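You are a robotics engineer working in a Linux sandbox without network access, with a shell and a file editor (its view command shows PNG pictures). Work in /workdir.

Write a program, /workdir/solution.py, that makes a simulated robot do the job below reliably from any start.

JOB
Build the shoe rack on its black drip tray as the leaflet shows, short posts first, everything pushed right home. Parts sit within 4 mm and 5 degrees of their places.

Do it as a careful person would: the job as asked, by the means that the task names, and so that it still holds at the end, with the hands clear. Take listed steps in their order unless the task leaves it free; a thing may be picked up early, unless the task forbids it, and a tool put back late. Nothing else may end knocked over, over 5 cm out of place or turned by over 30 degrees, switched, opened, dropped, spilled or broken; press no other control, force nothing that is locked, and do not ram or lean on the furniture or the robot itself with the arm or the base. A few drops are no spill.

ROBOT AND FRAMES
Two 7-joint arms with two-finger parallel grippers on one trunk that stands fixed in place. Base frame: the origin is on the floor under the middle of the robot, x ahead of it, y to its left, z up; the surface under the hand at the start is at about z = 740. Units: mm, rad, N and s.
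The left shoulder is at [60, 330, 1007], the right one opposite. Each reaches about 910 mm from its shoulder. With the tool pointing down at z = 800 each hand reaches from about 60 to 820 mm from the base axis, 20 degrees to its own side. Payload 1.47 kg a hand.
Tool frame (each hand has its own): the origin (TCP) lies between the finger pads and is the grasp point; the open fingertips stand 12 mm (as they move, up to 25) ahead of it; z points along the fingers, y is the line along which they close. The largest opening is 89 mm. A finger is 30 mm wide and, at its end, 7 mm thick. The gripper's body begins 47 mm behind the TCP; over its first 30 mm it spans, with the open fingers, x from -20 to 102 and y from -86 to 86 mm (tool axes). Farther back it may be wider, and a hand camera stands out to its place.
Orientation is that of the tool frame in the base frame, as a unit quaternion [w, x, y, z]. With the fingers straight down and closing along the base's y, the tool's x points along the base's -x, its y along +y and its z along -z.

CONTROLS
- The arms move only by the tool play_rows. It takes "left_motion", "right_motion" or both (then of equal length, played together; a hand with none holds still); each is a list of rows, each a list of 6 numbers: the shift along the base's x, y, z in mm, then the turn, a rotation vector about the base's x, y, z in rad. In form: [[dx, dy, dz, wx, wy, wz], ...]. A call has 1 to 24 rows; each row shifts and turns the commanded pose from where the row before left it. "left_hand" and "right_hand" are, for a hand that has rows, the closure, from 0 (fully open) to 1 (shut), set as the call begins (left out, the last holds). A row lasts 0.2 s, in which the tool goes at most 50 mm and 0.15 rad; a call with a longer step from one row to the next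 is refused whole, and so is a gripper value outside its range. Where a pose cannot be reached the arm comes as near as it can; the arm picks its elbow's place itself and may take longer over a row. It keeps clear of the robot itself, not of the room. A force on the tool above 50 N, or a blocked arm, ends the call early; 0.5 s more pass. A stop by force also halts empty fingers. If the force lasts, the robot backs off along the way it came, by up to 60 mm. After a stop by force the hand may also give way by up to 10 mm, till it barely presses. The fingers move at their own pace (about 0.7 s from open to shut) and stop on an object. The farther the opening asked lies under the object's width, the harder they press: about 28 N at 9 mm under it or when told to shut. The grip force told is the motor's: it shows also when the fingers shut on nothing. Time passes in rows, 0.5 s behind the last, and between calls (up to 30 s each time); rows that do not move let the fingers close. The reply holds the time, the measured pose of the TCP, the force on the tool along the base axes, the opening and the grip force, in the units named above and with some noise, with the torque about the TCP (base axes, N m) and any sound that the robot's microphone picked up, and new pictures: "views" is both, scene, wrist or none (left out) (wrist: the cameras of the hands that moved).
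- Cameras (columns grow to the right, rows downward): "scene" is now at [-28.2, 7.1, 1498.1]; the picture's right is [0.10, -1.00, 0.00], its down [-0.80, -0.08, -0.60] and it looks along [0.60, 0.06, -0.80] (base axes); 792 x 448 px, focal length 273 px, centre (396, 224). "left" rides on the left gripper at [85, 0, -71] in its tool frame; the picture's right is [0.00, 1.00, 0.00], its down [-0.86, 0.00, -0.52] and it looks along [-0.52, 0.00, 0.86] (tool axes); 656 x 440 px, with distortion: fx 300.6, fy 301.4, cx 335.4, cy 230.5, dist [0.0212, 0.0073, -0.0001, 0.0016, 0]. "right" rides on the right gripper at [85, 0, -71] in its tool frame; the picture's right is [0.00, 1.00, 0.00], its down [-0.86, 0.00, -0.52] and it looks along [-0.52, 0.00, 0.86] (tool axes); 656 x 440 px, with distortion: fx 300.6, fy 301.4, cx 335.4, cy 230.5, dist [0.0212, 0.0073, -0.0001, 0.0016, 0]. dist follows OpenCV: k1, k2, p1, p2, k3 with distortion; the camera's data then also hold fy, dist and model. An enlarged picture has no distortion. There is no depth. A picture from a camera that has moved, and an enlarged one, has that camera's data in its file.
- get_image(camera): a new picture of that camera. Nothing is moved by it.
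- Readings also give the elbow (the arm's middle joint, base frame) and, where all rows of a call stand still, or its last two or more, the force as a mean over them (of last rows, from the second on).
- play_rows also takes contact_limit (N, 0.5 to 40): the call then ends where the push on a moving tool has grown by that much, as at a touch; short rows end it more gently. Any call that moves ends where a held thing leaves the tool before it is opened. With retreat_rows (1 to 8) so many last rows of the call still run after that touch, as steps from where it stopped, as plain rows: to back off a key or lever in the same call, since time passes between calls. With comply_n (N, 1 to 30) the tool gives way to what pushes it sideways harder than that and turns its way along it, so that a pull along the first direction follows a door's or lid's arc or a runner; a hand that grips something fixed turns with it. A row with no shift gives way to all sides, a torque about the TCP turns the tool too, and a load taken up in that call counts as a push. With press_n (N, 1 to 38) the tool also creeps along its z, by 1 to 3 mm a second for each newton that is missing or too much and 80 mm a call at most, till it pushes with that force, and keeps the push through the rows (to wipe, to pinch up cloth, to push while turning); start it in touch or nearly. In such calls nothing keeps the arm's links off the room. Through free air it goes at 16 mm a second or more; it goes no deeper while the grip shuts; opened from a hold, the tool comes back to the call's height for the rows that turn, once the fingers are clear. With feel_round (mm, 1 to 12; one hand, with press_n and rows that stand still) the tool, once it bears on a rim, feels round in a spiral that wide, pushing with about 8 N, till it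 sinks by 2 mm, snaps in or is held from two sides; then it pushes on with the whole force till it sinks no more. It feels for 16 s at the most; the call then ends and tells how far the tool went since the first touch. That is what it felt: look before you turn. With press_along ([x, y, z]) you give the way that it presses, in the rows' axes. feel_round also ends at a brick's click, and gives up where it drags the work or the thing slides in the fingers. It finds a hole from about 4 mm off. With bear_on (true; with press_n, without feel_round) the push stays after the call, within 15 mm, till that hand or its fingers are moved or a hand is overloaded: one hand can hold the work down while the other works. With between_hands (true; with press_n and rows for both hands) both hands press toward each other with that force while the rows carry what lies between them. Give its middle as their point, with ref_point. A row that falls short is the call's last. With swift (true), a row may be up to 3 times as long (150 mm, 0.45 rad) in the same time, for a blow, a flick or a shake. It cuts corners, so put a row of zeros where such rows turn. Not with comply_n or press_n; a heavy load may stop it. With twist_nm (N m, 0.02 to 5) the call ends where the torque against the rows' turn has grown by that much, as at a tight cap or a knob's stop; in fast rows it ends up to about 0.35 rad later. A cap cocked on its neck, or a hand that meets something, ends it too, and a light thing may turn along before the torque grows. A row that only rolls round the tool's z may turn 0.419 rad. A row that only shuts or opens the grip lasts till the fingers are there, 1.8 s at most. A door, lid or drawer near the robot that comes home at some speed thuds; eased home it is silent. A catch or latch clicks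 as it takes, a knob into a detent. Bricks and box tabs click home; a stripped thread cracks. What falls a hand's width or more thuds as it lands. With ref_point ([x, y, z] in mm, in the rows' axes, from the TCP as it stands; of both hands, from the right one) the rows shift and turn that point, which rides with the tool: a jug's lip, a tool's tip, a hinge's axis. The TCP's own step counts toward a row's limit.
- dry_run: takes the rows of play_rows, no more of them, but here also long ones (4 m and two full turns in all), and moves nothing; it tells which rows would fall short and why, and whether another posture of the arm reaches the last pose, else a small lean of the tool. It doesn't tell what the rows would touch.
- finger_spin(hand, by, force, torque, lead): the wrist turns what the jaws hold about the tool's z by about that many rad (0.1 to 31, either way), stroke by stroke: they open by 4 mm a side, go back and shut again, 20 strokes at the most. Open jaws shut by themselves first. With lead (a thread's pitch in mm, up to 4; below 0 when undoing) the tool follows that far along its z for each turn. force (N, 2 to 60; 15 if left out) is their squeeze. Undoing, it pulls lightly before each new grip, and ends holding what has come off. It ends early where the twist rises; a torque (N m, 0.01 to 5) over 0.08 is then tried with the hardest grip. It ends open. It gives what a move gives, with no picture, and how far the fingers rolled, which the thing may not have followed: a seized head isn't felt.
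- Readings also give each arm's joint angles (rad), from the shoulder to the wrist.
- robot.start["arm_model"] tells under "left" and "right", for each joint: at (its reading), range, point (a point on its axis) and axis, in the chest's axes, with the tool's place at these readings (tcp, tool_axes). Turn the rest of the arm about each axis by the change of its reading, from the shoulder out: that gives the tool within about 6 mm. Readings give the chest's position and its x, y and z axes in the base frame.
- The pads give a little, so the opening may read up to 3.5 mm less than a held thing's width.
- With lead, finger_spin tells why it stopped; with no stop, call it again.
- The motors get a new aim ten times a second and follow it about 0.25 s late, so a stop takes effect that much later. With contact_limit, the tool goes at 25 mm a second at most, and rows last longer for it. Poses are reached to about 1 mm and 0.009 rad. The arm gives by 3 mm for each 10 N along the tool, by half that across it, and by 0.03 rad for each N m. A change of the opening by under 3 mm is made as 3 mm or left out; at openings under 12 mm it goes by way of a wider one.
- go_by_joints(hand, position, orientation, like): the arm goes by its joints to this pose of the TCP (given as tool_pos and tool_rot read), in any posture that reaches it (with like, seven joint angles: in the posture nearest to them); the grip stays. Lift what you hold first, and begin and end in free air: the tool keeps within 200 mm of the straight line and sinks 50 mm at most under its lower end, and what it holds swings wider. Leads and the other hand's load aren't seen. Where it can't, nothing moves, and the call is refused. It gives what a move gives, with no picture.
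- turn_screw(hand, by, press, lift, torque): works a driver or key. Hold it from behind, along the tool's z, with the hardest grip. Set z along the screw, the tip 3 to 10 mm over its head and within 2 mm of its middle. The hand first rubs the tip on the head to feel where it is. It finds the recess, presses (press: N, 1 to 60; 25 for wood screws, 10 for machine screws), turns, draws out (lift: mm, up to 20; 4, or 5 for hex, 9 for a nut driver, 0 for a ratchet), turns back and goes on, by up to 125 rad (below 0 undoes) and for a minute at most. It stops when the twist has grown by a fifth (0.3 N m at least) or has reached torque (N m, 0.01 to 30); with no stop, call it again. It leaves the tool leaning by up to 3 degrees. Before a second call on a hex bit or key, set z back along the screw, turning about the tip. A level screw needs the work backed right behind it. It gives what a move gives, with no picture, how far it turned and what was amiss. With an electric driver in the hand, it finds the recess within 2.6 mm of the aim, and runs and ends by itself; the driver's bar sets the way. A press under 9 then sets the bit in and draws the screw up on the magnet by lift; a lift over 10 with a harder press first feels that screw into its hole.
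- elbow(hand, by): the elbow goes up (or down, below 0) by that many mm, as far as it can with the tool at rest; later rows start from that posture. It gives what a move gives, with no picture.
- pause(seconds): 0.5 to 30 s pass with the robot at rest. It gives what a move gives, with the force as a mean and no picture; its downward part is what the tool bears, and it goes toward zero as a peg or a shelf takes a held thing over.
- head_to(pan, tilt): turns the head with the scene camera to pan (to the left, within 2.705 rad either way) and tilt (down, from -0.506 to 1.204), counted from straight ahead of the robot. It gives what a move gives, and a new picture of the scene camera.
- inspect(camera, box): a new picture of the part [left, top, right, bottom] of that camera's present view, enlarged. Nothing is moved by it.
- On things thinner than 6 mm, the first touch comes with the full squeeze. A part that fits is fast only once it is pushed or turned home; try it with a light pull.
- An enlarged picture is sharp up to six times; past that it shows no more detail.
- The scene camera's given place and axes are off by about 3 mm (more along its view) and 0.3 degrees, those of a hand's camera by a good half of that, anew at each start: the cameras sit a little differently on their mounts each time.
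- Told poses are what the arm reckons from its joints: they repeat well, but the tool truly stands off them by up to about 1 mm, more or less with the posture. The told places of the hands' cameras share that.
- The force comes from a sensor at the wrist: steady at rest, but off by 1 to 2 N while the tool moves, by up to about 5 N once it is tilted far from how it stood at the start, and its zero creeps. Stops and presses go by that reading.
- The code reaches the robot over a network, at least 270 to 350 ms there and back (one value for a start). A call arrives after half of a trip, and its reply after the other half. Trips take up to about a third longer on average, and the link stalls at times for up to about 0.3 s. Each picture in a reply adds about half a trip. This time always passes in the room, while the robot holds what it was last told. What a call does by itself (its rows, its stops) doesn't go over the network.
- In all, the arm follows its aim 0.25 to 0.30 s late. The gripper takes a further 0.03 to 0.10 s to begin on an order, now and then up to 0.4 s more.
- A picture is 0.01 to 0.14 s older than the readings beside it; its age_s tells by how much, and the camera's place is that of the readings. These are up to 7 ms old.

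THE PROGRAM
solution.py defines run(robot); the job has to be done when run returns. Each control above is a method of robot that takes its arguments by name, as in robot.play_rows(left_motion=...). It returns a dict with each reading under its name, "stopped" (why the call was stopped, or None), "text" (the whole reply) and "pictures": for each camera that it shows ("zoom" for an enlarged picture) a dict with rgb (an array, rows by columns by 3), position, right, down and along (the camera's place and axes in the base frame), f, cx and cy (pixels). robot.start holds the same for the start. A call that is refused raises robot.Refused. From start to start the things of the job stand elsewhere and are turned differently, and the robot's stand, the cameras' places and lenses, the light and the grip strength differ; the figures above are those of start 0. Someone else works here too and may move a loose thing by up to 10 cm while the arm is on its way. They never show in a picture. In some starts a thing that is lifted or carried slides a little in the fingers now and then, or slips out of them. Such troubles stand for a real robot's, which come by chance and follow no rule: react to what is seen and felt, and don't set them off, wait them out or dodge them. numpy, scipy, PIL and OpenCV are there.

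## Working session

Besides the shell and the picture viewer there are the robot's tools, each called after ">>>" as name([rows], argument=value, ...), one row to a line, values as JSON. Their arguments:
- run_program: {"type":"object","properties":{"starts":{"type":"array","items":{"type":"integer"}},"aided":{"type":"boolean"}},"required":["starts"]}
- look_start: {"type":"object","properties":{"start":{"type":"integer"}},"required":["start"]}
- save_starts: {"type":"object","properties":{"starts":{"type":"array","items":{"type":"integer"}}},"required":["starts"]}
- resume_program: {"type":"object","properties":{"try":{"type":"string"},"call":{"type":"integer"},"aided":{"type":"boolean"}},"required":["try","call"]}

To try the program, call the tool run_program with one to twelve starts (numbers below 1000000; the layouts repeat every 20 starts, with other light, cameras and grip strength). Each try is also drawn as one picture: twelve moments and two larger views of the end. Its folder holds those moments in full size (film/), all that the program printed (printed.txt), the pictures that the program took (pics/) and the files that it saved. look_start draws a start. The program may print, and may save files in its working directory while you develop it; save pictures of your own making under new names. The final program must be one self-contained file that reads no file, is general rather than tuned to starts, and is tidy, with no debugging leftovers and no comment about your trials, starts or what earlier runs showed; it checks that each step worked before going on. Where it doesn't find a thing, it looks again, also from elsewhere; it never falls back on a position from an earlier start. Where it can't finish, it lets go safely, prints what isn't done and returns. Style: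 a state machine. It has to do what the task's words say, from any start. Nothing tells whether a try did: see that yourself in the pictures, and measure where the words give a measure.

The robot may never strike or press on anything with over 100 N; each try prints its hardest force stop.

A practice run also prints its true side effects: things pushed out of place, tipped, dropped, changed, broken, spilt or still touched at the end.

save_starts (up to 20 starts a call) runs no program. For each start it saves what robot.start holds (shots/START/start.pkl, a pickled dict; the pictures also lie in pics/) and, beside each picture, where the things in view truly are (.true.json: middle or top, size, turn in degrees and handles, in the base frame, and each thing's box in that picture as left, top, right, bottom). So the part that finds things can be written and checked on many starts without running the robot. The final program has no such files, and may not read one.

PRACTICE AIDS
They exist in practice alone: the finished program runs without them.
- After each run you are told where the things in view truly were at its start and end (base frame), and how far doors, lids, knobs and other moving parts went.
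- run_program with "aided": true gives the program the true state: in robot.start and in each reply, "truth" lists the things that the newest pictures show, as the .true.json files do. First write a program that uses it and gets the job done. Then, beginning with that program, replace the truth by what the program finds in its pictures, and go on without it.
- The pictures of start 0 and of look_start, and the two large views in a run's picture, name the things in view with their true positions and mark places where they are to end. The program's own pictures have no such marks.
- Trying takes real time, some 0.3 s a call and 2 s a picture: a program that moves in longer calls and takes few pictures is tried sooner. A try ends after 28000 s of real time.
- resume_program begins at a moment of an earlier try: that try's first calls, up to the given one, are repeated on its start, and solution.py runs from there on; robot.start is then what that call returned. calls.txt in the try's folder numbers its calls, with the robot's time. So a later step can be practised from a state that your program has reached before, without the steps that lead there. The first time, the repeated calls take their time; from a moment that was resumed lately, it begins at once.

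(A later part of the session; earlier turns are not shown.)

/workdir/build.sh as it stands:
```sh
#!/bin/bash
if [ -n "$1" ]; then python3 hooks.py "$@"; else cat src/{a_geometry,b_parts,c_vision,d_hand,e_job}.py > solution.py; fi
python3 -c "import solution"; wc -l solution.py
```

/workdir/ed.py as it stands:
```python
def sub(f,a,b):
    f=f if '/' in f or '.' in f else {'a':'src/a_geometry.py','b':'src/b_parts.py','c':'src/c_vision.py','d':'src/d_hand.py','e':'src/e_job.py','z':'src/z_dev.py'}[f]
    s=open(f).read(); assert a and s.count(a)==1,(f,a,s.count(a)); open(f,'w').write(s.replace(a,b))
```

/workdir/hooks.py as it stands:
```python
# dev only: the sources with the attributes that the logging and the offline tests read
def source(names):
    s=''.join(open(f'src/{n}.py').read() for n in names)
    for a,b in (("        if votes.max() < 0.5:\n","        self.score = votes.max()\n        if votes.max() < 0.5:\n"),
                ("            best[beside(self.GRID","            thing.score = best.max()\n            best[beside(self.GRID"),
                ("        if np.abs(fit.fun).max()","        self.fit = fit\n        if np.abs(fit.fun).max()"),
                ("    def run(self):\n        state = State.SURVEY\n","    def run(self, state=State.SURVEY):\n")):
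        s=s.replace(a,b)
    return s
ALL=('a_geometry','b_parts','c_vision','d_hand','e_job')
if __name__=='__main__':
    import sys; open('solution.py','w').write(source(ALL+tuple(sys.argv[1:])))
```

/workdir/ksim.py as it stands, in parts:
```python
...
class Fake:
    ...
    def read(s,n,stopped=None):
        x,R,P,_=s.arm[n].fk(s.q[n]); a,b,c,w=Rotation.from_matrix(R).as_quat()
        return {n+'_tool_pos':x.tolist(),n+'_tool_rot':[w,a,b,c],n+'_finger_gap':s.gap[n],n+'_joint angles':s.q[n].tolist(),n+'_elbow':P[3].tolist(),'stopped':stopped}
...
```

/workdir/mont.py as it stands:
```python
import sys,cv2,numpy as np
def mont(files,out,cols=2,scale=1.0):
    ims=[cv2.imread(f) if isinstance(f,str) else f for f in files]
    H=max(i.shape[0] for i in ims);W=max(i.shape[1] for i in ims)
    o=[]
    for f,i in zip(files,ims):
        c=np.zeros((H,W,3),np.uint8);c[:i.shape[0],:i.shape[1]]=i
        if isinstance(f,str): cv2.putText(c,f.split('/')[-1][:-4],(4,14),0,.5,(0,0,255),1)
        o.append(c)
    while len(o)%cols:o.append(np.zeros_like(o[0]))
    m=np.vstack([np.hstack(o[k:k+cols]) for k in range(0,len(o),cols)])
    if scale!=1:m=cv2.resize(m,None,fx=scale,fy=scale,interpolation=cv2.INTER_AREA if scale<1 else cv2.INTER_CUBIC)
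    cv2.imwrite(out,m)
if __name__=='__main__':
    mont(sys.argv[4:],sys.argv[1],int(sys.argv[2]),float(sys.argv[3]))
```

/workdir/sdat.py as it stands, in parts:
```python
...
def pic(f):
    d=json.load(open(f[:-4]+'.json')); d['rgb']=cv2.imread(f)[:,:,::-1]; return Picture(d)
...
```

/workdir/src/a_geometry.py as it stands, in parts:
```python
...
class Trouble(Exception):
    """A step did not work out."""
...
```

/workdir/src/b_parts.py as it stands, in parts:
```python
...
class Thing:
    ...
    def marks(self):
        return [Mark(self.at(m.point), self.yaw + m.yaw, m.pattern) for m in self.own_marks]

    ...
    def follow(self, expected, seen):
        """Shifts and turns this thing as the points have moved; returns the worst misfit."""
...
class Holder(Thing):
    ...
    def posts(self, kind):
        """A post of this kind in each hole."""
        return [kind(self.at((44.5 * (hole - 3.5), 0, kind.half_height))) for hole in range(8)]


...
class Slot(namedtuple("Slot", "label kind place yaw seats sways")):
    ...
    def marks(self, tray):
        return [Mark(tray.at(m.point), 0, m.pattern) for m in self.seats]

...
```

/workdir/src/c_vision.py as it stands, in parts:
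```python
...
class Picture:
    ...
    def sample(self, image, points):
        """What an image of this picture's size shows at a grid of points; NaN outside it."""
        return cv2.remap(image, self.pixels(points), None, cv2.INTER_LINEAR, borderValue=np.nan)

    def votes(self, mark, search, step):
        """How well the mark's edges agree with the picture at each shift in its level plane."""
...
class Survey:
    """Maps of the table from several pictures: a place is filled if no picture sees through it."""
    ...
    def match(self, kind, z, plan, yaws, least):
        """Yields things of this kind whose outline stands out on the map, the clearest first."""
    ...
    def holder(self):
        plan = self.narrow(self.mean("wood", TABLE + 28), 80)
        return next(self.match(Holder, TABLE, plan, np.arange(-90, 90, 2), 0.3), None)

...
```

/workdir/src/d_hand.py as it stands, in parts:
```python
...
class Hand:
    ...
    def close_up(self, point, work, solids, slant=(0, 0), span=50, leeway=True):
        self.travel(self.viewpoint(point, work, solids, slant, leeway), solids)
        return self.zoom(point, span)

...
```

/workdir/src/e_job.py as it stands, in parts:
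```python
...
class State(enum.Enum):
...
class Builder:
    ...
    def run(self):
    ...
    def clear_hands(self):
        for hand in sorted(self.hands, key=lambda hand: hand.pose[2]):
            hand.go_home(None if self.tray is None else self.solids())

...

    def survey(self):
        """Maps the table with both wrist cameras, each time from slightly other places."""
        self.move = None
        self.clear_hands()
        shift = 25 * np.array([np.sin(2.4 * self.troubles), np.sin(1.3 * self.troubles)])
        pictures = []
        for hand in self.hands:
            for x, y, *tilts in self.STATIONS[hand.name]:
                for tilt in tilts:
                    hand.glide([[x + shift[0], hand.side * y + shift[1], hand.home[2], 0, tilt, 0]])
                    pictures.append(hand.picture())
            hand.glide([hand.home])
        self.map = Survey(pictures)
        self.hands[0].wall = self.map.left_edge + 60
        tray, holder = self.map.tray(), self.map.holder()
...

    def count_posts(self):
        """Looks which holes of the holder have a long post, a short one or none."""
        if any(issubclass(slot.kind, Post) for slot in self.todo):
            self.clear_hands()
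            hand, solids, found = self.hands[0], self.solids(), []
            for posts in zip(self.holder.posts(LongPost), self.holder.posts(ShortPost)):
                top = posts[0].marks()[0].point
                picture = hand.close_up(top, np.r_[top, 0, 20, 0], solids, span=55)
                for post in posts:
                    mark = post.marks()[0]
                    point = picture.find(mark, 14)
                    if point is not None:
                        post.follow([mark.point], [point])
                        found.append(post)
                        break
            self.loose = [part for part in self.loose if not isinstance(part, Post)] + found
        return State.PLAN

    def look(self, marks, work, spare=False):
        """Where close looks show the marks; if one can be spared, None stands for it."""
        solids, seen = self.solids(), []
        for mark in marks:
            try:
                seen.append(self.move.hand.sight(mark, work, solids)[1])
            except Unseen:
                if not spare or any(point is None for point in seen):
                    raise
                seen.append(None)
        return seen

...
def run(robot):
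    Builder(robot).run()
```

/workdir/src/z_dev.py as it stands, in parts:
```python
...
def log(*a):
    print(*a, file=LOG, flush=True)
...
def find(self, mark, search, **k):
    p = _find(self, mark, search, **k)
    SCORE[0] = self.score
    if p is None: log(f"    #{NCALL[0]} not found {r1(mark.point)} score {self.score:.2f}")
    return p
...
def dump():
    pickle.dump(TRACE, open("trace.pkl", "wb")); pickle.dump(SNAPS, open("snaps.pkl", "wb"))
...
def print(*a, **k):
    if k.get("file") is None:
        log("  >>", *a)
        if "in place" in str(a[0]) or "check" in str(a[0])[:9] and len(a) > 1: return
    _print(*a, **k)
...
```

View /workdir/tmp/f.png

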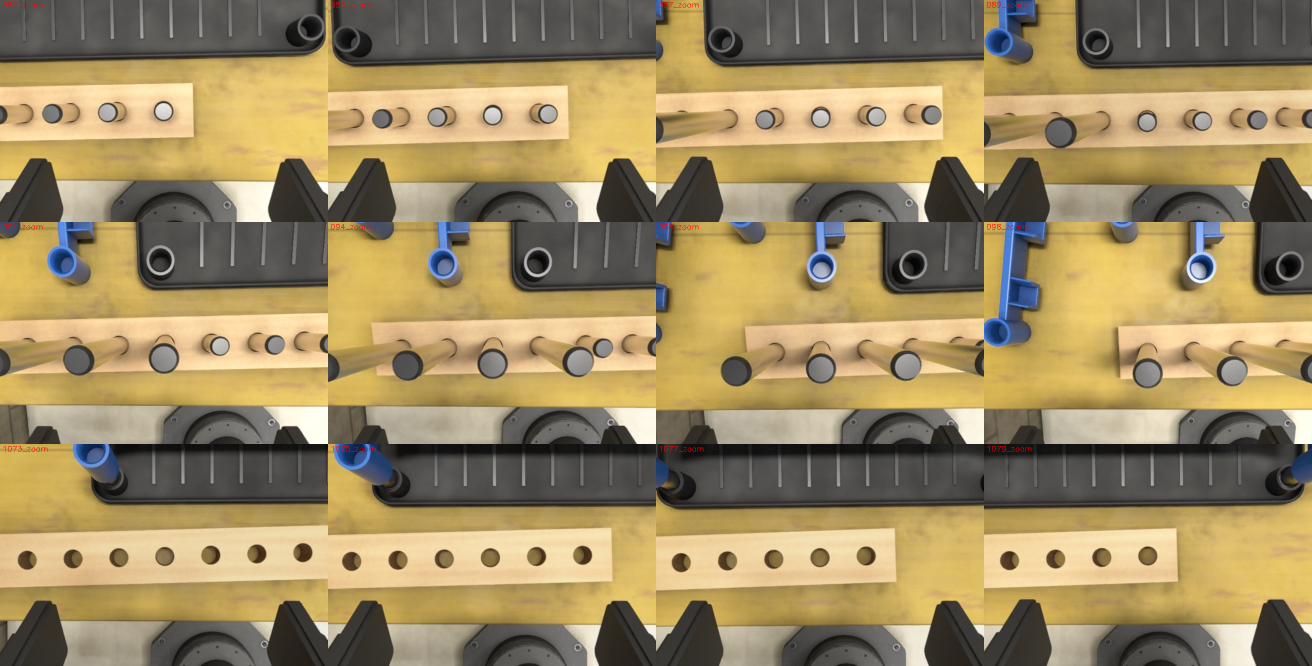

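```bash
cd /workdir && cat > t_cnt.py <<'EOF'
from sdat import *
import sys
def groups(run):
    F=sorted((f for f in glob.glob(f'runs/{run}/pics/*.png') if int(os.path.basename(f).split('_')[0])>0),key=lambda f:int(os.path.basename(f).split('_')[0]))
    kind=''.join(os.path.basename(f).split('_')[1][0] for f in F); G=[]
    for m in re.finditer('l{6}r{4}',kind):
        k=m.end()+(14 if not G else 0)
        if kind[k:k+8]=='z'*8: G.append((F[m.start():m.end()],F[k:k+8]))
    return G
if __name__=='__main__':
    G=groups(sys.argv[1]); print(len(G))
    for i in map(int,sys.argv[2:]):
        s,z=G[i]; S=Survey([pic(f) for f in s]); H=S.holder(); print('holder',H.middle,H.yaw,round(H.score,2),[os.path.basename(f)[:-9] for f in z])
        for f,L,Sh in zip(z,H.posts(LongPost),H.posts(ShortPost)):
            P=pic(f); o=[]
            for p in (L,Sh):
                v=P.votes(p.marks()[0],14,0.2); o.append((round(float(v.max()),2),((np.array(np.unravel_index(v.argmax(),v.shape))[::-1]-70)*0.2).round(0).tolist()))
            print('  ',L.middle[:2].round(),'eye',(P.eye-L.marks()[0].point).round(),*o)
EOF
python3 t_cnt.py 028_start1004 0 1 -1; python3 t_cnt.py 028_start1001 0 1 -1
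```

```text
14
holder [450. 192. 740.] 88.0 0.46 ['082', '085', '087', '089', '091', '094', '096', '098']
   [445.  36.] eye [  5.   3. 139.] (0.41, [10.0, -6.0]) (0.86, [1.0, 2.0])
   [446.  81.] eye [  5.   2. 136.] (0.3, [8.0, 10.0]) (0.86, [-2.0, 2.0])
   [448. 125.] eye [  6.   2. 136.] (0.29, [8.0, -13.0]) (0.85, [-5.0, 2.0])
   [449. 170.] eye [  5.   3. 136.] (0.28, [6.0, 10.0]) (0.85, [-7.0, 2.0])
   [451. 214.] eye [  6.   1. 135.] (0.85, [-10.0, 2.0]) (0.33, [-7.0, 2.0])
   [452. 259.] eye [  6.   2. 135.] (0.84, [-13.0, 2.0]) (0.29, [-10.0, 2.0])
   [454. 303.] eye [  4.   2. 136.] (0.32, [2.0, -13.0]) (0.32, [-12.0, 2.0])
   [455. 348.] eye [  5.   3. 136.] (0.47, [-0.0, 11.0]) (0.25, [-14.0, 2.0])
holder [442. 194. 740.] -88.0 0.59 ['498', '500', '502', '504', '506', '508', '511', '513']
   [437. 350.] eye [  4.  -1. 161.] (0.34, [9.0, 9.0]) (0.38, [-0.0, 0.0])
   [438. 305.] eye [  6.   0. 161.] (0.87, [-1.0, 0.0]) (0.33, [-1.0, -2.0])
   [440. 261.] eye [  4.   1. 135.] (0.3, [8.0, 8.0]) (0.19, [8.0, -9.0])
   [441. 216.] eye [  4.  -0. 135.] (0.3, [8.0, 8.0]) (0.48, [-1.0, 0.0])
   [443. 172.] eye [  6.  -1. 135.] (0.25, [9.0, 8.0]) (0.49, [-1.0, 0.0])
   [444. 127.] eye [  5.  -0. 136.] (0.27, [9.0, -8.0]) (0.22, [-1.0, 0.0])
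   [446.  83.] eye [  5.   1. 136.] (0.28, [8.0, 8.0]) (0.27, [-1.0, 0.0])
   [447.  38.] eye [  5.   0. 136.] (0.39, [9.0, -8.0]) (0.18, [14.0, 0.0])
holder [442. 192. 740.] -88.0 0.59 ['1065', '1067', '1069', '1071', '1073', '1075', '1077', '1079']
   [437. 348.] eye [  5.   1. 161.] (0.34, [9.0, 11.0]) (0.37, [-0.0, 2.0])
   [438. 303.] eye [  6.   2. 160.] (0.27, [10.0, -5.0]) (0.49, [-1.0, 2.0])
   [440. 259.] eye [  5.   2. 135.] (0.29, [8.0, 10.0]) (0.18, [8.0, -8.0])
   [441. 214.] eye [  4.   2. 136.] (0.29, [8.0, 10.0]) (0.41, [-1.0, 2.0])
   [443. 170.] eye [  6.   2. 136.] (0.26, [9.0, 10.0]) (0.5, [-1.0, 2.0])
   [444. 125.] eye [  4.   3. 136.] (0.28, [9.0, -12.0]) (0.18, [-1.0, 3.0])
   [446.  81.] eye [  4.   2. 136.] (0.28, [8.0, 10.0]) (0.17, [-1.0, 2.0])
   [447.  36.] eye [  6.   2. 135.] (0.4, [9.0, -6.0]) (0.21, [14.0, -14.0])
14
holder [320. 148. 740.] -86.0 0.6 ['088', '090', '092', '094', '096', '101', '104', '106']
   [309. 303.] eye [  3.  -2. 135.] (0.88, [-1.0, 2.0]) (0.28, [-2.0, -0.0])
   [312. 259.] eye [  2.  -3. 135.] (0.87, [-1.0, 2.0]) (0.28, [1.0, 2.0])
   [315. 215.] eye [  3.  -2. 136.] (0.88, [-1.0, 2.0]) (0.3, [0.0, 1.0])
   [318. 170.] eye [  2.  -3. 136.] (0.88, [-1.0, 2.0]) (0.3, [1.0, 2.0])
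   [322. 126.] eye [  4.  -3. 136.] (0.29, [8.0, 8.0]) (0.9, [-1.0, 2.0])
   [325.  81.] eye [  5.   2. 135.] (0.28, [8.0, -5.0]) (0.9, [-5.0, 2.0])
   [328.  37.] eye [  5.   2. 136.] (0.28, [6.0, 11.0]) (0.9, [-5.0, 2.0])
   [331.  -7.] eye [  4.   3. 136.] (0.41, [7.0, -5.0]) (0.9, [-5.0, 2.0])
holder [318. 144. 740.] -88.0 0.62 ['259', '261', '263', '265', '267', '271', '273', '276']
   [313. 300.] eye [ -1.  -3. 136.] (0.87, [-4.0, 3.0]) (0.3, [-1.0, 4.0])
   [314. 255.] eye [  1.  -2. 135.] (0.87, [-2.0, 3.0]) (0.29, [-1.0, 3.0])
   [316. 211.] eye [  2.  -4. 136.] (0.86, [-1.0, 3.0]) (0.36, [0.0, 1.0])
   [317. 166.] eye [  4.  -2. 136.] (0.87, [-0.0, 2.0]) (0.29, [-5.0, 1.0])
   [319. 122.] eye [  5.  -3. 135.] (0.3, [10.0, 8.0]) (0.89, [1.0, 2.0])
   [320.  77.] eye [  8.   3. 136.] (0.26, [12.0, -4.0]) (0.64, [1.0, 3.0])
   [322.  33.] eye [ 12.   3. 135.] (0.27, [13.0, 11.0]) (0.62, [2.0, 3.0])
   [323. -12.] eye [ 12.   3. 136.] (0.37, [14.0, -5.0]) (0.59, [3.0, 4.0])
holder [318. 144. 740.] -88.0 0.6 ['948', '950', '952', '955', '957', '961', '963', '965']
   [313. 300.] eye [  6.  -5. 136.] (0.86, [-4.0, 3.0]) (0.41, [-1.0, 1.0])
   [314. 255.] eye [  5.  -5. 136.] (0.86, [-2.0, 3.0]) (0.4, [-0.0, 2.0])
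   [316. 211.] eye [  5.  -5. 135.] (0.85, [-1.0, 3.0]) (0.43, [1.0, 1.0])
   [317. 166.] eye [  5.  -5. 136.] (0.85, [-0.0, 2.0]) (0.38, [2.0, 1.0])
   [319. 122.] eye [  4.  -4. 136.] (0.3, [10.0, 8.0]) (0.89, [1.0, 2.0])
   [320.  77.] eye [  7.   1. 136.] (0.27, [11.0, -12.0]) (0.67, [0.0, 3.0])
   [322.  33.] eye [  7.   0. 135.] (0.27, [12.0, -13.0]) (0.62, [1.0, 3.0])
   [323. -12.] eye [  7.   1. 135.] (0.38, [12.0, -5.0]) (0.55, [2.0, 3.0])
```

```bash
cd /workdir && ls runs/028_start1001/pics/*.png | sed 's/.*\///' | sort -n | sed -n 44,58p | tr '\n' ' '; sed -n 205,232p runs/028_start1001/calls.txt | tr '\n' ';' | cut -c1-900; python3 - <<'EOF'
import glob,os,subprocess
n=lambda f:int(os.path.basename(f).split('_')[0])
F=sorted(glob.glob('runs/028_start1001/pics/*.png'),key=n); F=[f for f in F if 190<n(f)<235][:4]
subprocess.run(['python3','mont.py','tmp/f.png','3','0.66','runs/028_start1004/pics/498_zoom.png','runs/028_start1001/pics/263_zoom.png',*F])
EOF
```

```text
161_zoom.png 164_zoom.png 169_zoom.png 176_right.png 178_zoom.png 187_zoom.png 189_zoom.png 195_zoom.png 203_left.png 205_zoom.png 228_left.png 230_left.png 232_left.png 234_left.png 237_left.png 205 409.2 s get_image;206 411.6 s play_rows;207 411.9 s get_image;208 414.6 s play_rows;209 415.1 s get_image;210 417.5 s play_rows;211 417.8 s get_image;212 421.0 s play_rows;213 437.7 s play_rows;214 438.8 s go_by_joints;215 440.1 s elbow;216 441.1 s play_rows;217 442.2 s go_by_joints;218 444.1 s elbow;219 448.9 s play_rows;220 449.2 s inspect;221 450.8 s play_rows;222 451.1 s inspect;223 452.7 s play_rows;224 453.0 s inspect;225 454.6 s play_rows;226 454.9 s inspect;227 456.5 s play_rows;228 456.8 s inspect;229 458.2 s play_rows;230 459.7 s elbow;231 464.2 s play_rows;232 464.5 s inspect;
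```

View /workdir/tmp/f.png

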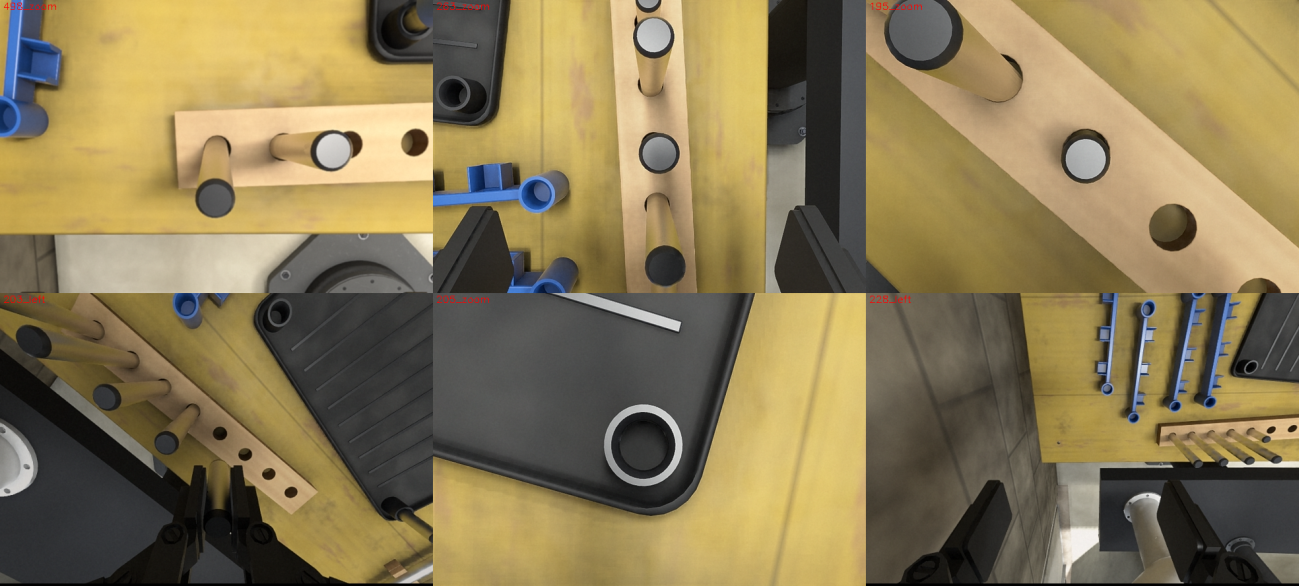

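```bash
cd /workdir && cat > t_cnt2.py <<'EOF'
from t_cnt import *
from multiprocessing import Pool
def job(run):
    O=[]; G=groups(run)
    for i,(s,z) in enumerate(G[:3]):
        try: H=Survey([pic(f) for f in s]).holder()
        except Trouble: continue
        for f,L,Sh in zip(z,H.posts(LongPost),H.posts(ShortPost)):
            P=pic(f)
            for p in (L,Sh):
                pt=P.find(p.marks()[0],20)
                if pt is not None:
                    r,g,b=P.sample(cv2.blur(P.rgb,(9,9)),pt[None,None])[0,0]
                    O.append((run,i,round(H.score,2),p.name[0],round(float(P.score),2),round(float(b/r),2),round(float(np.linalg.norm(pt-p.marks()[0].point))))); break
            else: O.append((run,i,round(H.score,2),'-',0,0,0))
    return O
if __name__=='__main__':
    R=[r[5:] for p in sys.argv[1:] for r in sorted(glob.glob('runs/'+p))]
    with Pool(2) as P: O=sum(P.map(job,R),[])
    pickle.dump(O,open('tmp/cnt.pkl','wb'))
    first=[o for o in O if o[1]==0]; print('first',len(first),Counter(o[3] for o in first),'score',np.percentile([o[4] for o in first],[0,1,50]),'b/r',np.percentile([o[5] for o in first],[0,1,50,100]),'off',np.percentile([o[6] for o in first],[50,90,99,100]),'holder',np.percentile([o[2] for o in first],[0,5,50]))
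    later=[o for o in O if o[1]>0 and o[3]!='-']
    for name,sel in (('grey',[o for o in later if o[5]>0.65]),('yellow',[o for o in later if o[5]<=0.65])): print(name,Counter(o[3] for o in sel),'score',np.percentile([o[4] for o in sel],[0,5,50,100]),'b/r',np.percentile([o[5] for o in sel],[0,50,100]))
    print([o for o in O if o[3]!='-' and (0.55<o[5]<0.8 or (o[5]>0.65 and o[4]<0.75))][:12]); print([o for o in first if o[3]=='-' or o[6]>11])
EOF
time OMP_NUM_THREADS=1 python3 t_cnt2.py '028_*' '027_*' '022_*' '020_*' 2>&1 | tail -8 | cut -c1-900
```

```text
first 384 Counter({'s': 192, 'l': 192}) score [0.82 0.83 0.87] b/r [0.84 0.85 0.99 1.13] off [ 4.5   6.    9.17 19.  ] holder [0.41       0.46000001 0.54000002]
grey Counter({'l': 50, 's': 4}) score [0.63   0.6765 0.87   0.9   ] b/r [0.67 0.99 1.11]
yellow Counter({'s': 34}) score [0.5    0.5165 0.585  0.68  ] b/r [0.45 0.54 0.64]
[('028_start1001', 1, np.float32(0.62), 's', 0.64, 0.56, 3), ('028_start1001', 2, np.float32(0.58), 's', 0.62, 0.56, 3), ('028_start1004', 1, np.float32(0.59), 'l', 0.67, 1.0, 18), ('028_start1004', 2, np.float32(0.6), 'l', 0.64, 1.0, 18), ('027_start606', 1, np.float32(0.57), 's', 0.61, 0.61, 3), ('027_start607', 1, np.float32(0.55), 's', 0.58, 0.56, 2), ('027_start607', 1, np.float32(0.55), 's', 0.63, 0.67, 1), ('027_start608', 1, np.float32(0.6), 's', 0.68, 0.68, 2), ('027_start608', 1, np.float32(0.6), 's', 0.68, 0.6, 1), ('027_start615', 1, np.float32(0.61), 's', 0.61, 0.56, 2), ('022_start450', 1, np.float32(0.61), 's', 0.51, 0.58, 2), ('022_start450', 2, np.float32(0.54), 's', 0.57, 0.59, 2)]
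[('028_start1004', 0, np.float32(0.46), 'l', 0.84, 0.98, 13), ('028_start1004', 0, np.float32(0.46), 'l', 0.84, 0.98, 16), ('028_start1004', 0, np.float32(0.46), 'l', 0.83, 0.98, 19)]
real	1m20.640s
user	2m6.500s
sys	0m12.447s
```

```bash
cd /workdir && cat > tmp/e72.py <<'EOF'
from ed import sub
s=open('src/e_job.py').read()
a=s.index('    def count_posts'); b=s.index('    def look(')
s=s[:a]+'''    def count_posts(self):
        """Finds the posts in the holder. An empty hole can look like a cap, but less clearly."""
        wanted = Counter(slot.kind for slot in self.todo if issubclass(slot.kind, Post))
        if not wanted:
            return State.PLAN
        self.clear_hands()
        hand, solids, clarity, found = self.hands[0], self.solids(), {}, []
        for posts in zip(self.holder.posts(LongPost), self.holder.posts(ShortPost)):
            top = posts[0].marks()[0].point
            picture = hand.close_up(top, np.r_[top, 0, 20, 0], solids, self.aside() / 12, 55)
            for post in posts:
                mark = post.marks()[0]
                point = picture.find(mark, 20)
                if point is not None:
                    post.follow([mark.point], [point])
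                    clarity[post] = picture.votes(post.marks()[0], 1, 0.2).max()
                    break
        for kind, count in wanted.items():
            posts = [post for post in clarity if type(post) is kind]
            if len(posts) < count:
                raise Trouble(f"a {kind.name} is not to be seen in the holder")
            found += sorted(posts, key=clarity.get)[-count:]
        self.loose = [part for part in self.loose if not isinstance(part, Post)] + found
        return State.PLAN

'''+s[b:]
open('src/e_job.py','w').write(s)
sub('e','''    def survey(self):
        """Maps the table with both wrist cameras, each time from slightly other places."""
        self.move = None
        self.clear_hands()
        shift = 25 * np.array([np.sin(2.4 * self.troubles), np.sin(1.3 * self.troubles)])
        pictures = []
''','''    def aside(self):
        """A way to shift the views, so that after each trouble things are seen from elsewhere."""
        return np.sin(np.array([2.4, 1.3]) * self.troubles)

    def survey(self):
        """Maps the table with both wrist cameras."""
        self.move = None
        self.clear_hands()
        shift, pictures = 25 * self.aside(), []
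''')
EOF
python3 -c "exec(open('tmp/e72.py').read())"; ./build.sh z_dev; grep -l "not to be seen in its place" runs/0{19,20,22,23,26,27}_*/log.txt; python3 - <<'EOF'
import glob,re,numpy as np,collections
O=collections.defaultdict(list); NF=collections.Counter()
for f in sorted(glob.glob('runs/02[0267]_*/log.txt')):
    st=kind=None
    for l in open(f):
        m=re.match(r'\[\d+s #\d+\] (\w+)',l)
        if m: st=m.group(1)
        m=re.match(r'  move (.*?) (left|right) Hold',l)
        if m: kind=m.group(1).split()[-1]
        m=re.match(r'    #\d+ (sight|not found).*score ([\d.]+)',l)
        if m and st in('check','aim','fetch'):
            (O[st,kind].append(float(m.group(2))) if m.group(1)=='sight' else NF.update([(st,kind)]))
for k,v in sorted(O.items()): print(k,len(v),np.percentile(v,[0,1,5,50]).round(2),'not found',NF[k])
EOF
```

```text
1638 solution.py
('aim', 'post') 290 [0.72 0.75 0.76 0.84] not found 2
('aim', 'rail') 288 [0.54 0.66 0.78 0.87] not found 4
('aim', 'tube') 824 [0.52 0.59 0.67 0.76] not found 14
('check', 'post') 578 [0.53 0.66 0.73 0.87] not found 0
('check', 'rail') 571 [0.53 0.64 0.71 0.77] not found 0
('check', 'tube') 421 [0.53 0.56 0.64 0.78] not found 0
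('fetch', 'None') 18 [0.76 0.76 0.76 0.79] not found 8
('fetch', 'post') 292 [0.86 0.87 0.87 0.89] not found 0
('fetch', 'rail') 300 [0.72 0.75 0.76 0.79] not found 60
('fetch', 'tube') 431 [0.57 0.77 0.79 0.81] not found 8
```

>>> run_program(starts=[1001,1004,1014], aided=true)

```text
start 1001: the program ran to its end; ended at 1530 s after 835 calls; force stops 0; side effects: none; picture: runs/029_start1001/film.png
truly, at the start (base frame, mm): rack drip tray middle [535.0, 3.0, 754.0], turned -96.0 degrees; short post middle [317.0, 125.0, 775.0], turned -86.0 degrees; short post middle [320.0, 80.0, 775.0], turned -86.0 degrees; short post middle [323.0, 36.0, 775.0], turned -86.0 degrees; short post middle [326.0, -8.0, 775.0], turned -86.0 degrees; side rail middle [489.0, 248.0, 762.0], turned -85.0 degrees; side rail middle [482.0, 309.0, 762.0], turned -90.0 degrees; shelf tube middle [458.0, -265.0, 760.0], turned 1.0 degrees; shelf tube middle [459.0, -308.0, 760.0], turned 1.0 degrees; shelf tube middle [459.0, -351.0, 760.0], turned 1.0 degrees; long post middle [305.0, 302.0, 815.0], turned -86.0 degrees; long post middle [308.0, 258.0, 815.0], turned -86.0 degrees; long post middle [311.0, 214.0, 815.0], turned -86.0 degrees; long post middle [314.0, 169.0, 815.0], turned -86.0 degrees; side rail middle [457.0, 392.0, 762.0], turned -92.0 degrees; side rail middle [519.0, 459.0, 762.0], turned 87.0 degrees
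truly, at the end (base frame, mm): rack drip tray middle [537.0, 4.0, 754.0], turned -97.0 degrees; short post middle [458.0, 175.0, 779.0], turned -53.0 degrees; short post middle [421.0, -143.0, 779.0], turned -121.0 degrees; side rail middle [519.0, -150.0, 816.0], turned 83.0 degrees; side rail middle [555.0, 159.0, 970.0], turned -97.0 degrees; shelf tube middle [537.0, 6.0, 974.0], turned 83.0 degrees; shelf tube middle [478.0, 12.0, 974.0], turned 83.0 degrees; shelf tube middle [596.0, -2.0, 974.0], turned 83.0 degrees; long post middle [653.0, 152.0, 893.0], turned -18.0 degrees; long post middle [458.0, 175.0, 893.0], turned -19.0 degrees; long post middle [421.0, -143.0, 893.0], turned -124.0 degrees; long post middle [616.0, -165.0, 893.0], turned -137.0 degrees; side rail middle [555.0, 158.0, 816.0], turned -97.0 degrees; side rail middle [519.0, -149.0, 970.0], turned 83.0 degrees; shelf tube middle [477.0, 12.0, 820.0], turned 83.0 degrees; shelf tube middle [537.0, 5.0, 820.0], turned 83.0 degrees
seat: the short post does not go into its seat
seat: the short post does not go into its seat
The rack is built.
clock 1530.1 calls 835

start 1004: the program ran to its end; ended at 1211 s after 650 calls; force stops 0; side effects: none; picture: runs/029_start1004/film.png
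truly, at the start (base frame, mm): rack drip tray middle [617.0, 63.0, 754.0], turned -89.0 degrees; short post middle [441.0, 172.0, 775.0], turned -88.0 degrees; short post middle [442.0, 127.0, 775.0], turned -88.0 degrees; short post middle [443.0, 83.0, 775.0], turned -88.0 degrees; short post middle [445.0, 38.0, 775.0], turned -88.0 degrees; side rail middle [609.0, 303.0, 762.0], turned -88.0 degrees; side rail middle [652.0, 369.0, 762.0], turned -88.0 degrees; shelf tube middle [554.0, -215.0, 760.0], turned 7.0 degrees; shelf tube middle [559.0, -258.0, 760.0], turned 7.0 degrees; shelf tube middle [563.0, -300.0, 760.0], turned 7.0 degrees; long post middle [436.0, 350.0, 815.0], turned -88.0 degrees; long post middle [438.0, 305.0, 815.0], turned -88.0 degrees; long post middle [439.0, 261.0, 815.0], turned -88.0 degrees; long post middle [440.0, 216.0, 815.0], turned -88.0 degrees; side rail middle [551.0, 462.0, 762.0], turned -101.0 degrees; side rail middle [682.0, 586.0, 762.0], turned -74.0 degrees
truly, at the end (base frame, mm): rack drip tray middle [619.0, 65.0, 754.0], turned -89.0 degrees; short post middle [519.0, 223.0, 779.0], turned 108.0 degrees; short post middle [524.0, -97.0, 779.0], turned -101.0 degrees; side rail middle [622.0, -90.0, 816.0], turned 91.0 degrees; side rail middle [618.0, 220.0, 970.0], turned -89.0 degrees; shelf tube middle [560.0, 65.0, 974.0], turned 91.0 degrees; shelf tube middle [620.0, 66.0, 974.0], turned 91.0 degrees; shelf tube middle [680.0, 65.0, 974.0], turned 91.0 degrees; long post middle [720.0, -94.0, 893.0], turned -73.0 degrees; long post middle [716.0, 226.0, 893.0], turned -43.0 degrees; long post middle [524.0, -97.0, 893.0], turned -87.0 degrees; long post middle [520.0, 223.0, 893.0], turned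 -87.0 degrees; side rail middle [622.0, -90.0, 970.0], turned 91.0 degrees; side rail middle [618.0, 220.0, 816.0], turned -89.0 degrees; shelf tube middle [560.0, 64.0, 820.0], turned 91.0 degrees; shelf tube middle [619.0, 64.0, 820.0], turned 91.0 degrees
The rack is built.
clock 1211.1 calls 650

start 1014: the program ran to its end; ended at 1332 s after 709 calls; force stops 0; side effects: none; picture: runs/029_start1014/film.png
truly, at the start (base frame, mm): rack drip tray middle [551.0, 53.0, 754.0], turned -92.0 degrees; short post middle [346.0, 23.0, 775.0], turned -96.0 degrees; short post middle [342.0, -22.0, 775.0], turned -96.0 degrees; short post middle [337.0, -66.0, 775.0], turned -96.0 degrees; short post middle [333.0, -110.0, 775.0], turned -96.0 degrees; side rail middle [575.0, 291.0, 762.0], turned -95.0 degrees; side rail middle [518.0, 362.0, 762.0], turned -92.0 degrees; shelf tube middle [503.0, -201.0, 760.0], turned 10.0 degrees; shelf tube middle [510.0, -244.0, 760.0], turned 10.0 degrees; shelf tube middle [518.0, -286.0, 760.0], turned 10.0 degrees; long post middle [364.0, 200.0, 815.0], turned -96.0 degrees; long post middle [359.0, 155.0, 815.0], turned -96.0 degrees; long post middle [355.0, 111.0, 815.0], turned -96.0 degrees; long post middle [350.0, 67.0, 815.0], turned -96.0 degrees; side rail middle [493.0, 432.0, 762.0], turned -94.0 degrees; side rail middle [594.0, 553.0, 762.0], turned -116.0 degrees
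truly, at the end (base frame, mm): rack drip tray middle [552.0, 54.0, 754.0], turned -93.0 degrees; short post middle [461.0, 218.0, 779.0], turned -161.0 degrees; short post middle [447.0, -102.0, 779.0], turned -156.0 degrees; side rail middle [559.0, 208.0, 816.0], turned -92.0 degrees; side rail middle [546.0, -102.0, 816.0], turned 88.0 degrees; shelf tube middle [493.0, 56.0, 820.0], turned 87.0 degrees; shelf tube middle [613.0, 50.0, 974.0], turned 87.0 degrees; shelf tube middle [492.0, 55.0, 974.0], turned 87.0 degrees; long post middle [461.0, 217.0, 893.0], turned -39.0 degrees; long post middle [657.0, 208.0, 893.0], turned -24.0 degrees; long post middle [447.0, -103.0, 893.0], turned -83.0 degrees; long post middle [643.0, -111.0, 893.0], turned -129.0 degrees; side rail middle [546.0, -102.0, 970.0], turned 88.0 degrees; side rail middle [559.0, 207.0, 970.0], turned -93.0 degrees; shelf tube middle [552.0, 53.0, 974.0], turned 87.0 degrees; shelf tube middle [552.0, 53.0, 820.0], turned 87.0 degrees
fetch: nothing is to be seen where expected at [675. 286. 784.]
The rack is built.
clock 1331.8 calls 709
```

```bash
cd /workdir; grep -n "^  move\|  tray \[" runs/029_start1001/log.txt | head -12 | cut -c1-210; grep -n -B15 "TROUBLE" runs/029_start1001/log.txt | cut -c1-185
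```

```text
2:  tray [534.0, 6.0, 740.0] -6.0 holder [320.0, 148.0, 740.0] -86.0 edge 631.0
43:  move far right short post right Hold(flip=0, tilt=22, offset=0, sag=0) [326.8, -7.1, 775.0] 0 Spin(turn=60, roll=0) -> [614.7, -163.4, 779.0] Spin(turn=30, roll=0) 0.9
50:  tray [534.9, 3.6, 740.0] -6.0 goal [615.7, -165.8, 779.0]
63:  move far left short post left Hold(flip=0, tilt=12, offset=0, sag=0) [321.4, 81.8, 775.0] 0 Spin(turn=300, roll=0) -> [649.1, 152.4, 779.0] Spin(turn=300, roll=0) 2.0
71:  tray [536.4, 4.1, 740.0] -6.0 goal [650.6, 152.9, 779.0]
87:  move near right short post right Hold(flip=0, tilt=22, offset=0, sag=0) [324.3, 37.2, 775.0] 0 Spin(turn=75, roll=0) -> [422.2, -144.8, 779.0] Spin(turn=45, roll=0) 1.1
94:  tray [535.5, 4.7, 740.0] -6.0 goal [421.3, -144.2, 779.0]
108:  move near left short post left Hold(flip=0, tilt=12, offset=0, sag=0) [318.3, 126.6, 775.0] 0 Spin(turn=45, roll=0) -> [454.8, 174.0, 779.0] Spin(turn=285, roll=0) 2.3
117:  tray [539.2, 5.7, 740.0] -6.0 goal [458.5, 175.0, 779.0]
138:  tray [539.2, 5.7, 740.0] -6.0 holder [318.0, 144.0, 740.0] -88.0 edge 629.0
165:  move near left short post left Hold(flip=0, tilt=22, offset=0, sag=0) [315.1, 122.7, 775.0] 0 Spin(turn=45, roll=0) -> [458.5, 175.0, 779.0] Spin(turn=255, roll=0) 2.5
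174:  tray [540.4, 5.5, 740.0] -6.0 goal [459.6, 174.8, 779.0]
112-    #168 elbow -13: [97.1, 397.0, 1295.0] -> [130.1, 408.8, 1284.8] moved [-0.1, 0.4, -0.2, 0.0, -0.1, 0.0] 1.4s
113-    #170 play_rows {'contact_limit': 6} -> z 801.5 xy [318.0, 124.9] F [0.7, 0.1, 0.2] T [0.0, 0.08, 0.02] gap 27.7 stop=None rows 13
114-  part was [318.5, 126.2, 775.0] 0.0 gap 16.0
115-[321s #173] aim
116-    #175 sight [458.5, 175.0, 768.0] off [3.7, 1.0] slant [-0.01, -0.01] h 249 score 0.88 tilt 15 pic 50
117-  tray [539.2, 5.7, 740.0] -6.0 goal [458.5, 175.0, 779.0]
118-[327s #175] seat
119-  set_down at [458.3, 176.4, 805.3, 279.0, 12.0, 0.0] shift [0.0, 0.0] yaw 0.0 pinch 0.0
120-    #177 play_rows {'contact_limit': 2.5} -> z 825.3 xy [458.9, 176.5] F [-0.7, -0.4, 0.8] T [0.08, -0.11, 0.03] gap 16.0 stop=stopped in row 4 (left hand): the force on the tool ch
121-    #178 play_rows {'press_n': 8} -> z 824.9 xy [458.7, 176.4] F [-2.0, 0.1, 8.8] T [0.1, -0.08, 0.04] gap 16.0 stop=None rows 12
122-    #179 play_rows {'press_n': 8} -> z 824.9 xy [458.7, 176.4] F [-0.3, -0.4, 7.1] T [0.06, -0.17, 0.02] gap 16.0 stop=None rows 12
123-    #180 play_rows {'press_n': 8} -> z 824.4 xy [458.8, 175.5] F [-0.7, -1.9, 7.0] T [0.01, -0.2, 0.03] gap 16.0 stop=None rows 12
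124-    #181 TEXT the left tool went since the first touch: [8.8, 4.2, -5.0] [-1.173, 1.363, 1.621, 2.323, -1.326, 1.286, -0.269]
125-    #181 play_rows {'press_n': 8, 'feel_round': 4} -> z 819.8 xy [467.4, 180.1] F [-0.4, -0.5, 3.6] T [0.11, -0.11, 0.02] gap 15.6 stop=stopped in row 3 (left hand): it sank and bea
126-  height 14.5 pose off [9.1, 3.7, 14.5, 0.5, -1.3, -0.4]
127:  TROUBLE the short post does not go into its seat
--
169-    #248 elbow -21: [99.1, 394.9, 1294.9] -> [147.9, 411.0, 1279.9] moved [0.3, 0.2, 0.1, -0.0, 0.0, 0.0] 1.5s
170-    #250 play_rows {'contact_limit': 6} -> z 803.3 xy [313.5, 120.4] F [1.2, 0.6, 0.5] T [-0.09, 0.18, 0.0] gap 28.1 stop=None rows 12
171-  part was [315.2, 122.7, 775.0] 0.0 gap 15.6
172-[495s #253] aim
173-    #256 sight [459.6, 174.8, 768.0] off [1.2, -0.2] slant [-0.02, -0.04] h 254 score 0.89 tilt 22 pic 71
174-  tray [540.4, 5.5, 740.0] -6.0 goal [459.6, 174.8, 779.0]
175-[503s #256] seat
176-  set_down at [460.6, 177.4, 806.7, 249.0, 22.0, 0.0] shift [0.0, 0.0] yaw 0.0 pinch 0.0
177-    #258 play_rows {'contact_limit': 2.5} -> z 826.5 xy [460.6, 177.6] F [-1.2, -0.7, -0.2] T [0.11, -0.18, 0.04] gap 15.6 stop=stopped in row 4 (left hand): the force on the tool c
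178-    #259 play_rows {'press_n': 8} -> z 826.7 xy [461.3, 177.4] F [-2.7, -0.1, 8.7] T [0.15, -0.12, 0.04] gap 15.6 stop=None rows 12
179-    #260 play_rows {'press_n': 8} -> z 826.7 xy [461.4, 177.3] F [-1.4, -0.2, 7.9] T [0.11, -0.21, 0.06] gap 15.6 stop=None rows 12
180-    #261 play_rows {'press_n': 8} -> z 826.6 xy [461.5, 176.9] F [-2.4, -1.1, 8.3] T [0.03, -0.11, 0.04] gap 15.6 stop=None rows 12
181-    #262 TEXT the left tool went since the first touch: [0.4, 3.4, -4.6] [-1.176, 1.541, 1.641, 2.222, -1.204, 1.401, -0.902]
182-    #262 play_rows {'press_n': 8, 'feel_round': 4} -> z 822.0 xy [462.0, 180.6] F [-8.3, 4.5, 10.7] T [0.21, 0.19, 0.07] gap 15.6 stop=None rows 3
183-  height 15.3 pose off [1.4, 3.2, 15.3, 0.1, -1.3, -1.6]
184:  TROUBLE the short post does not go into its seat
```

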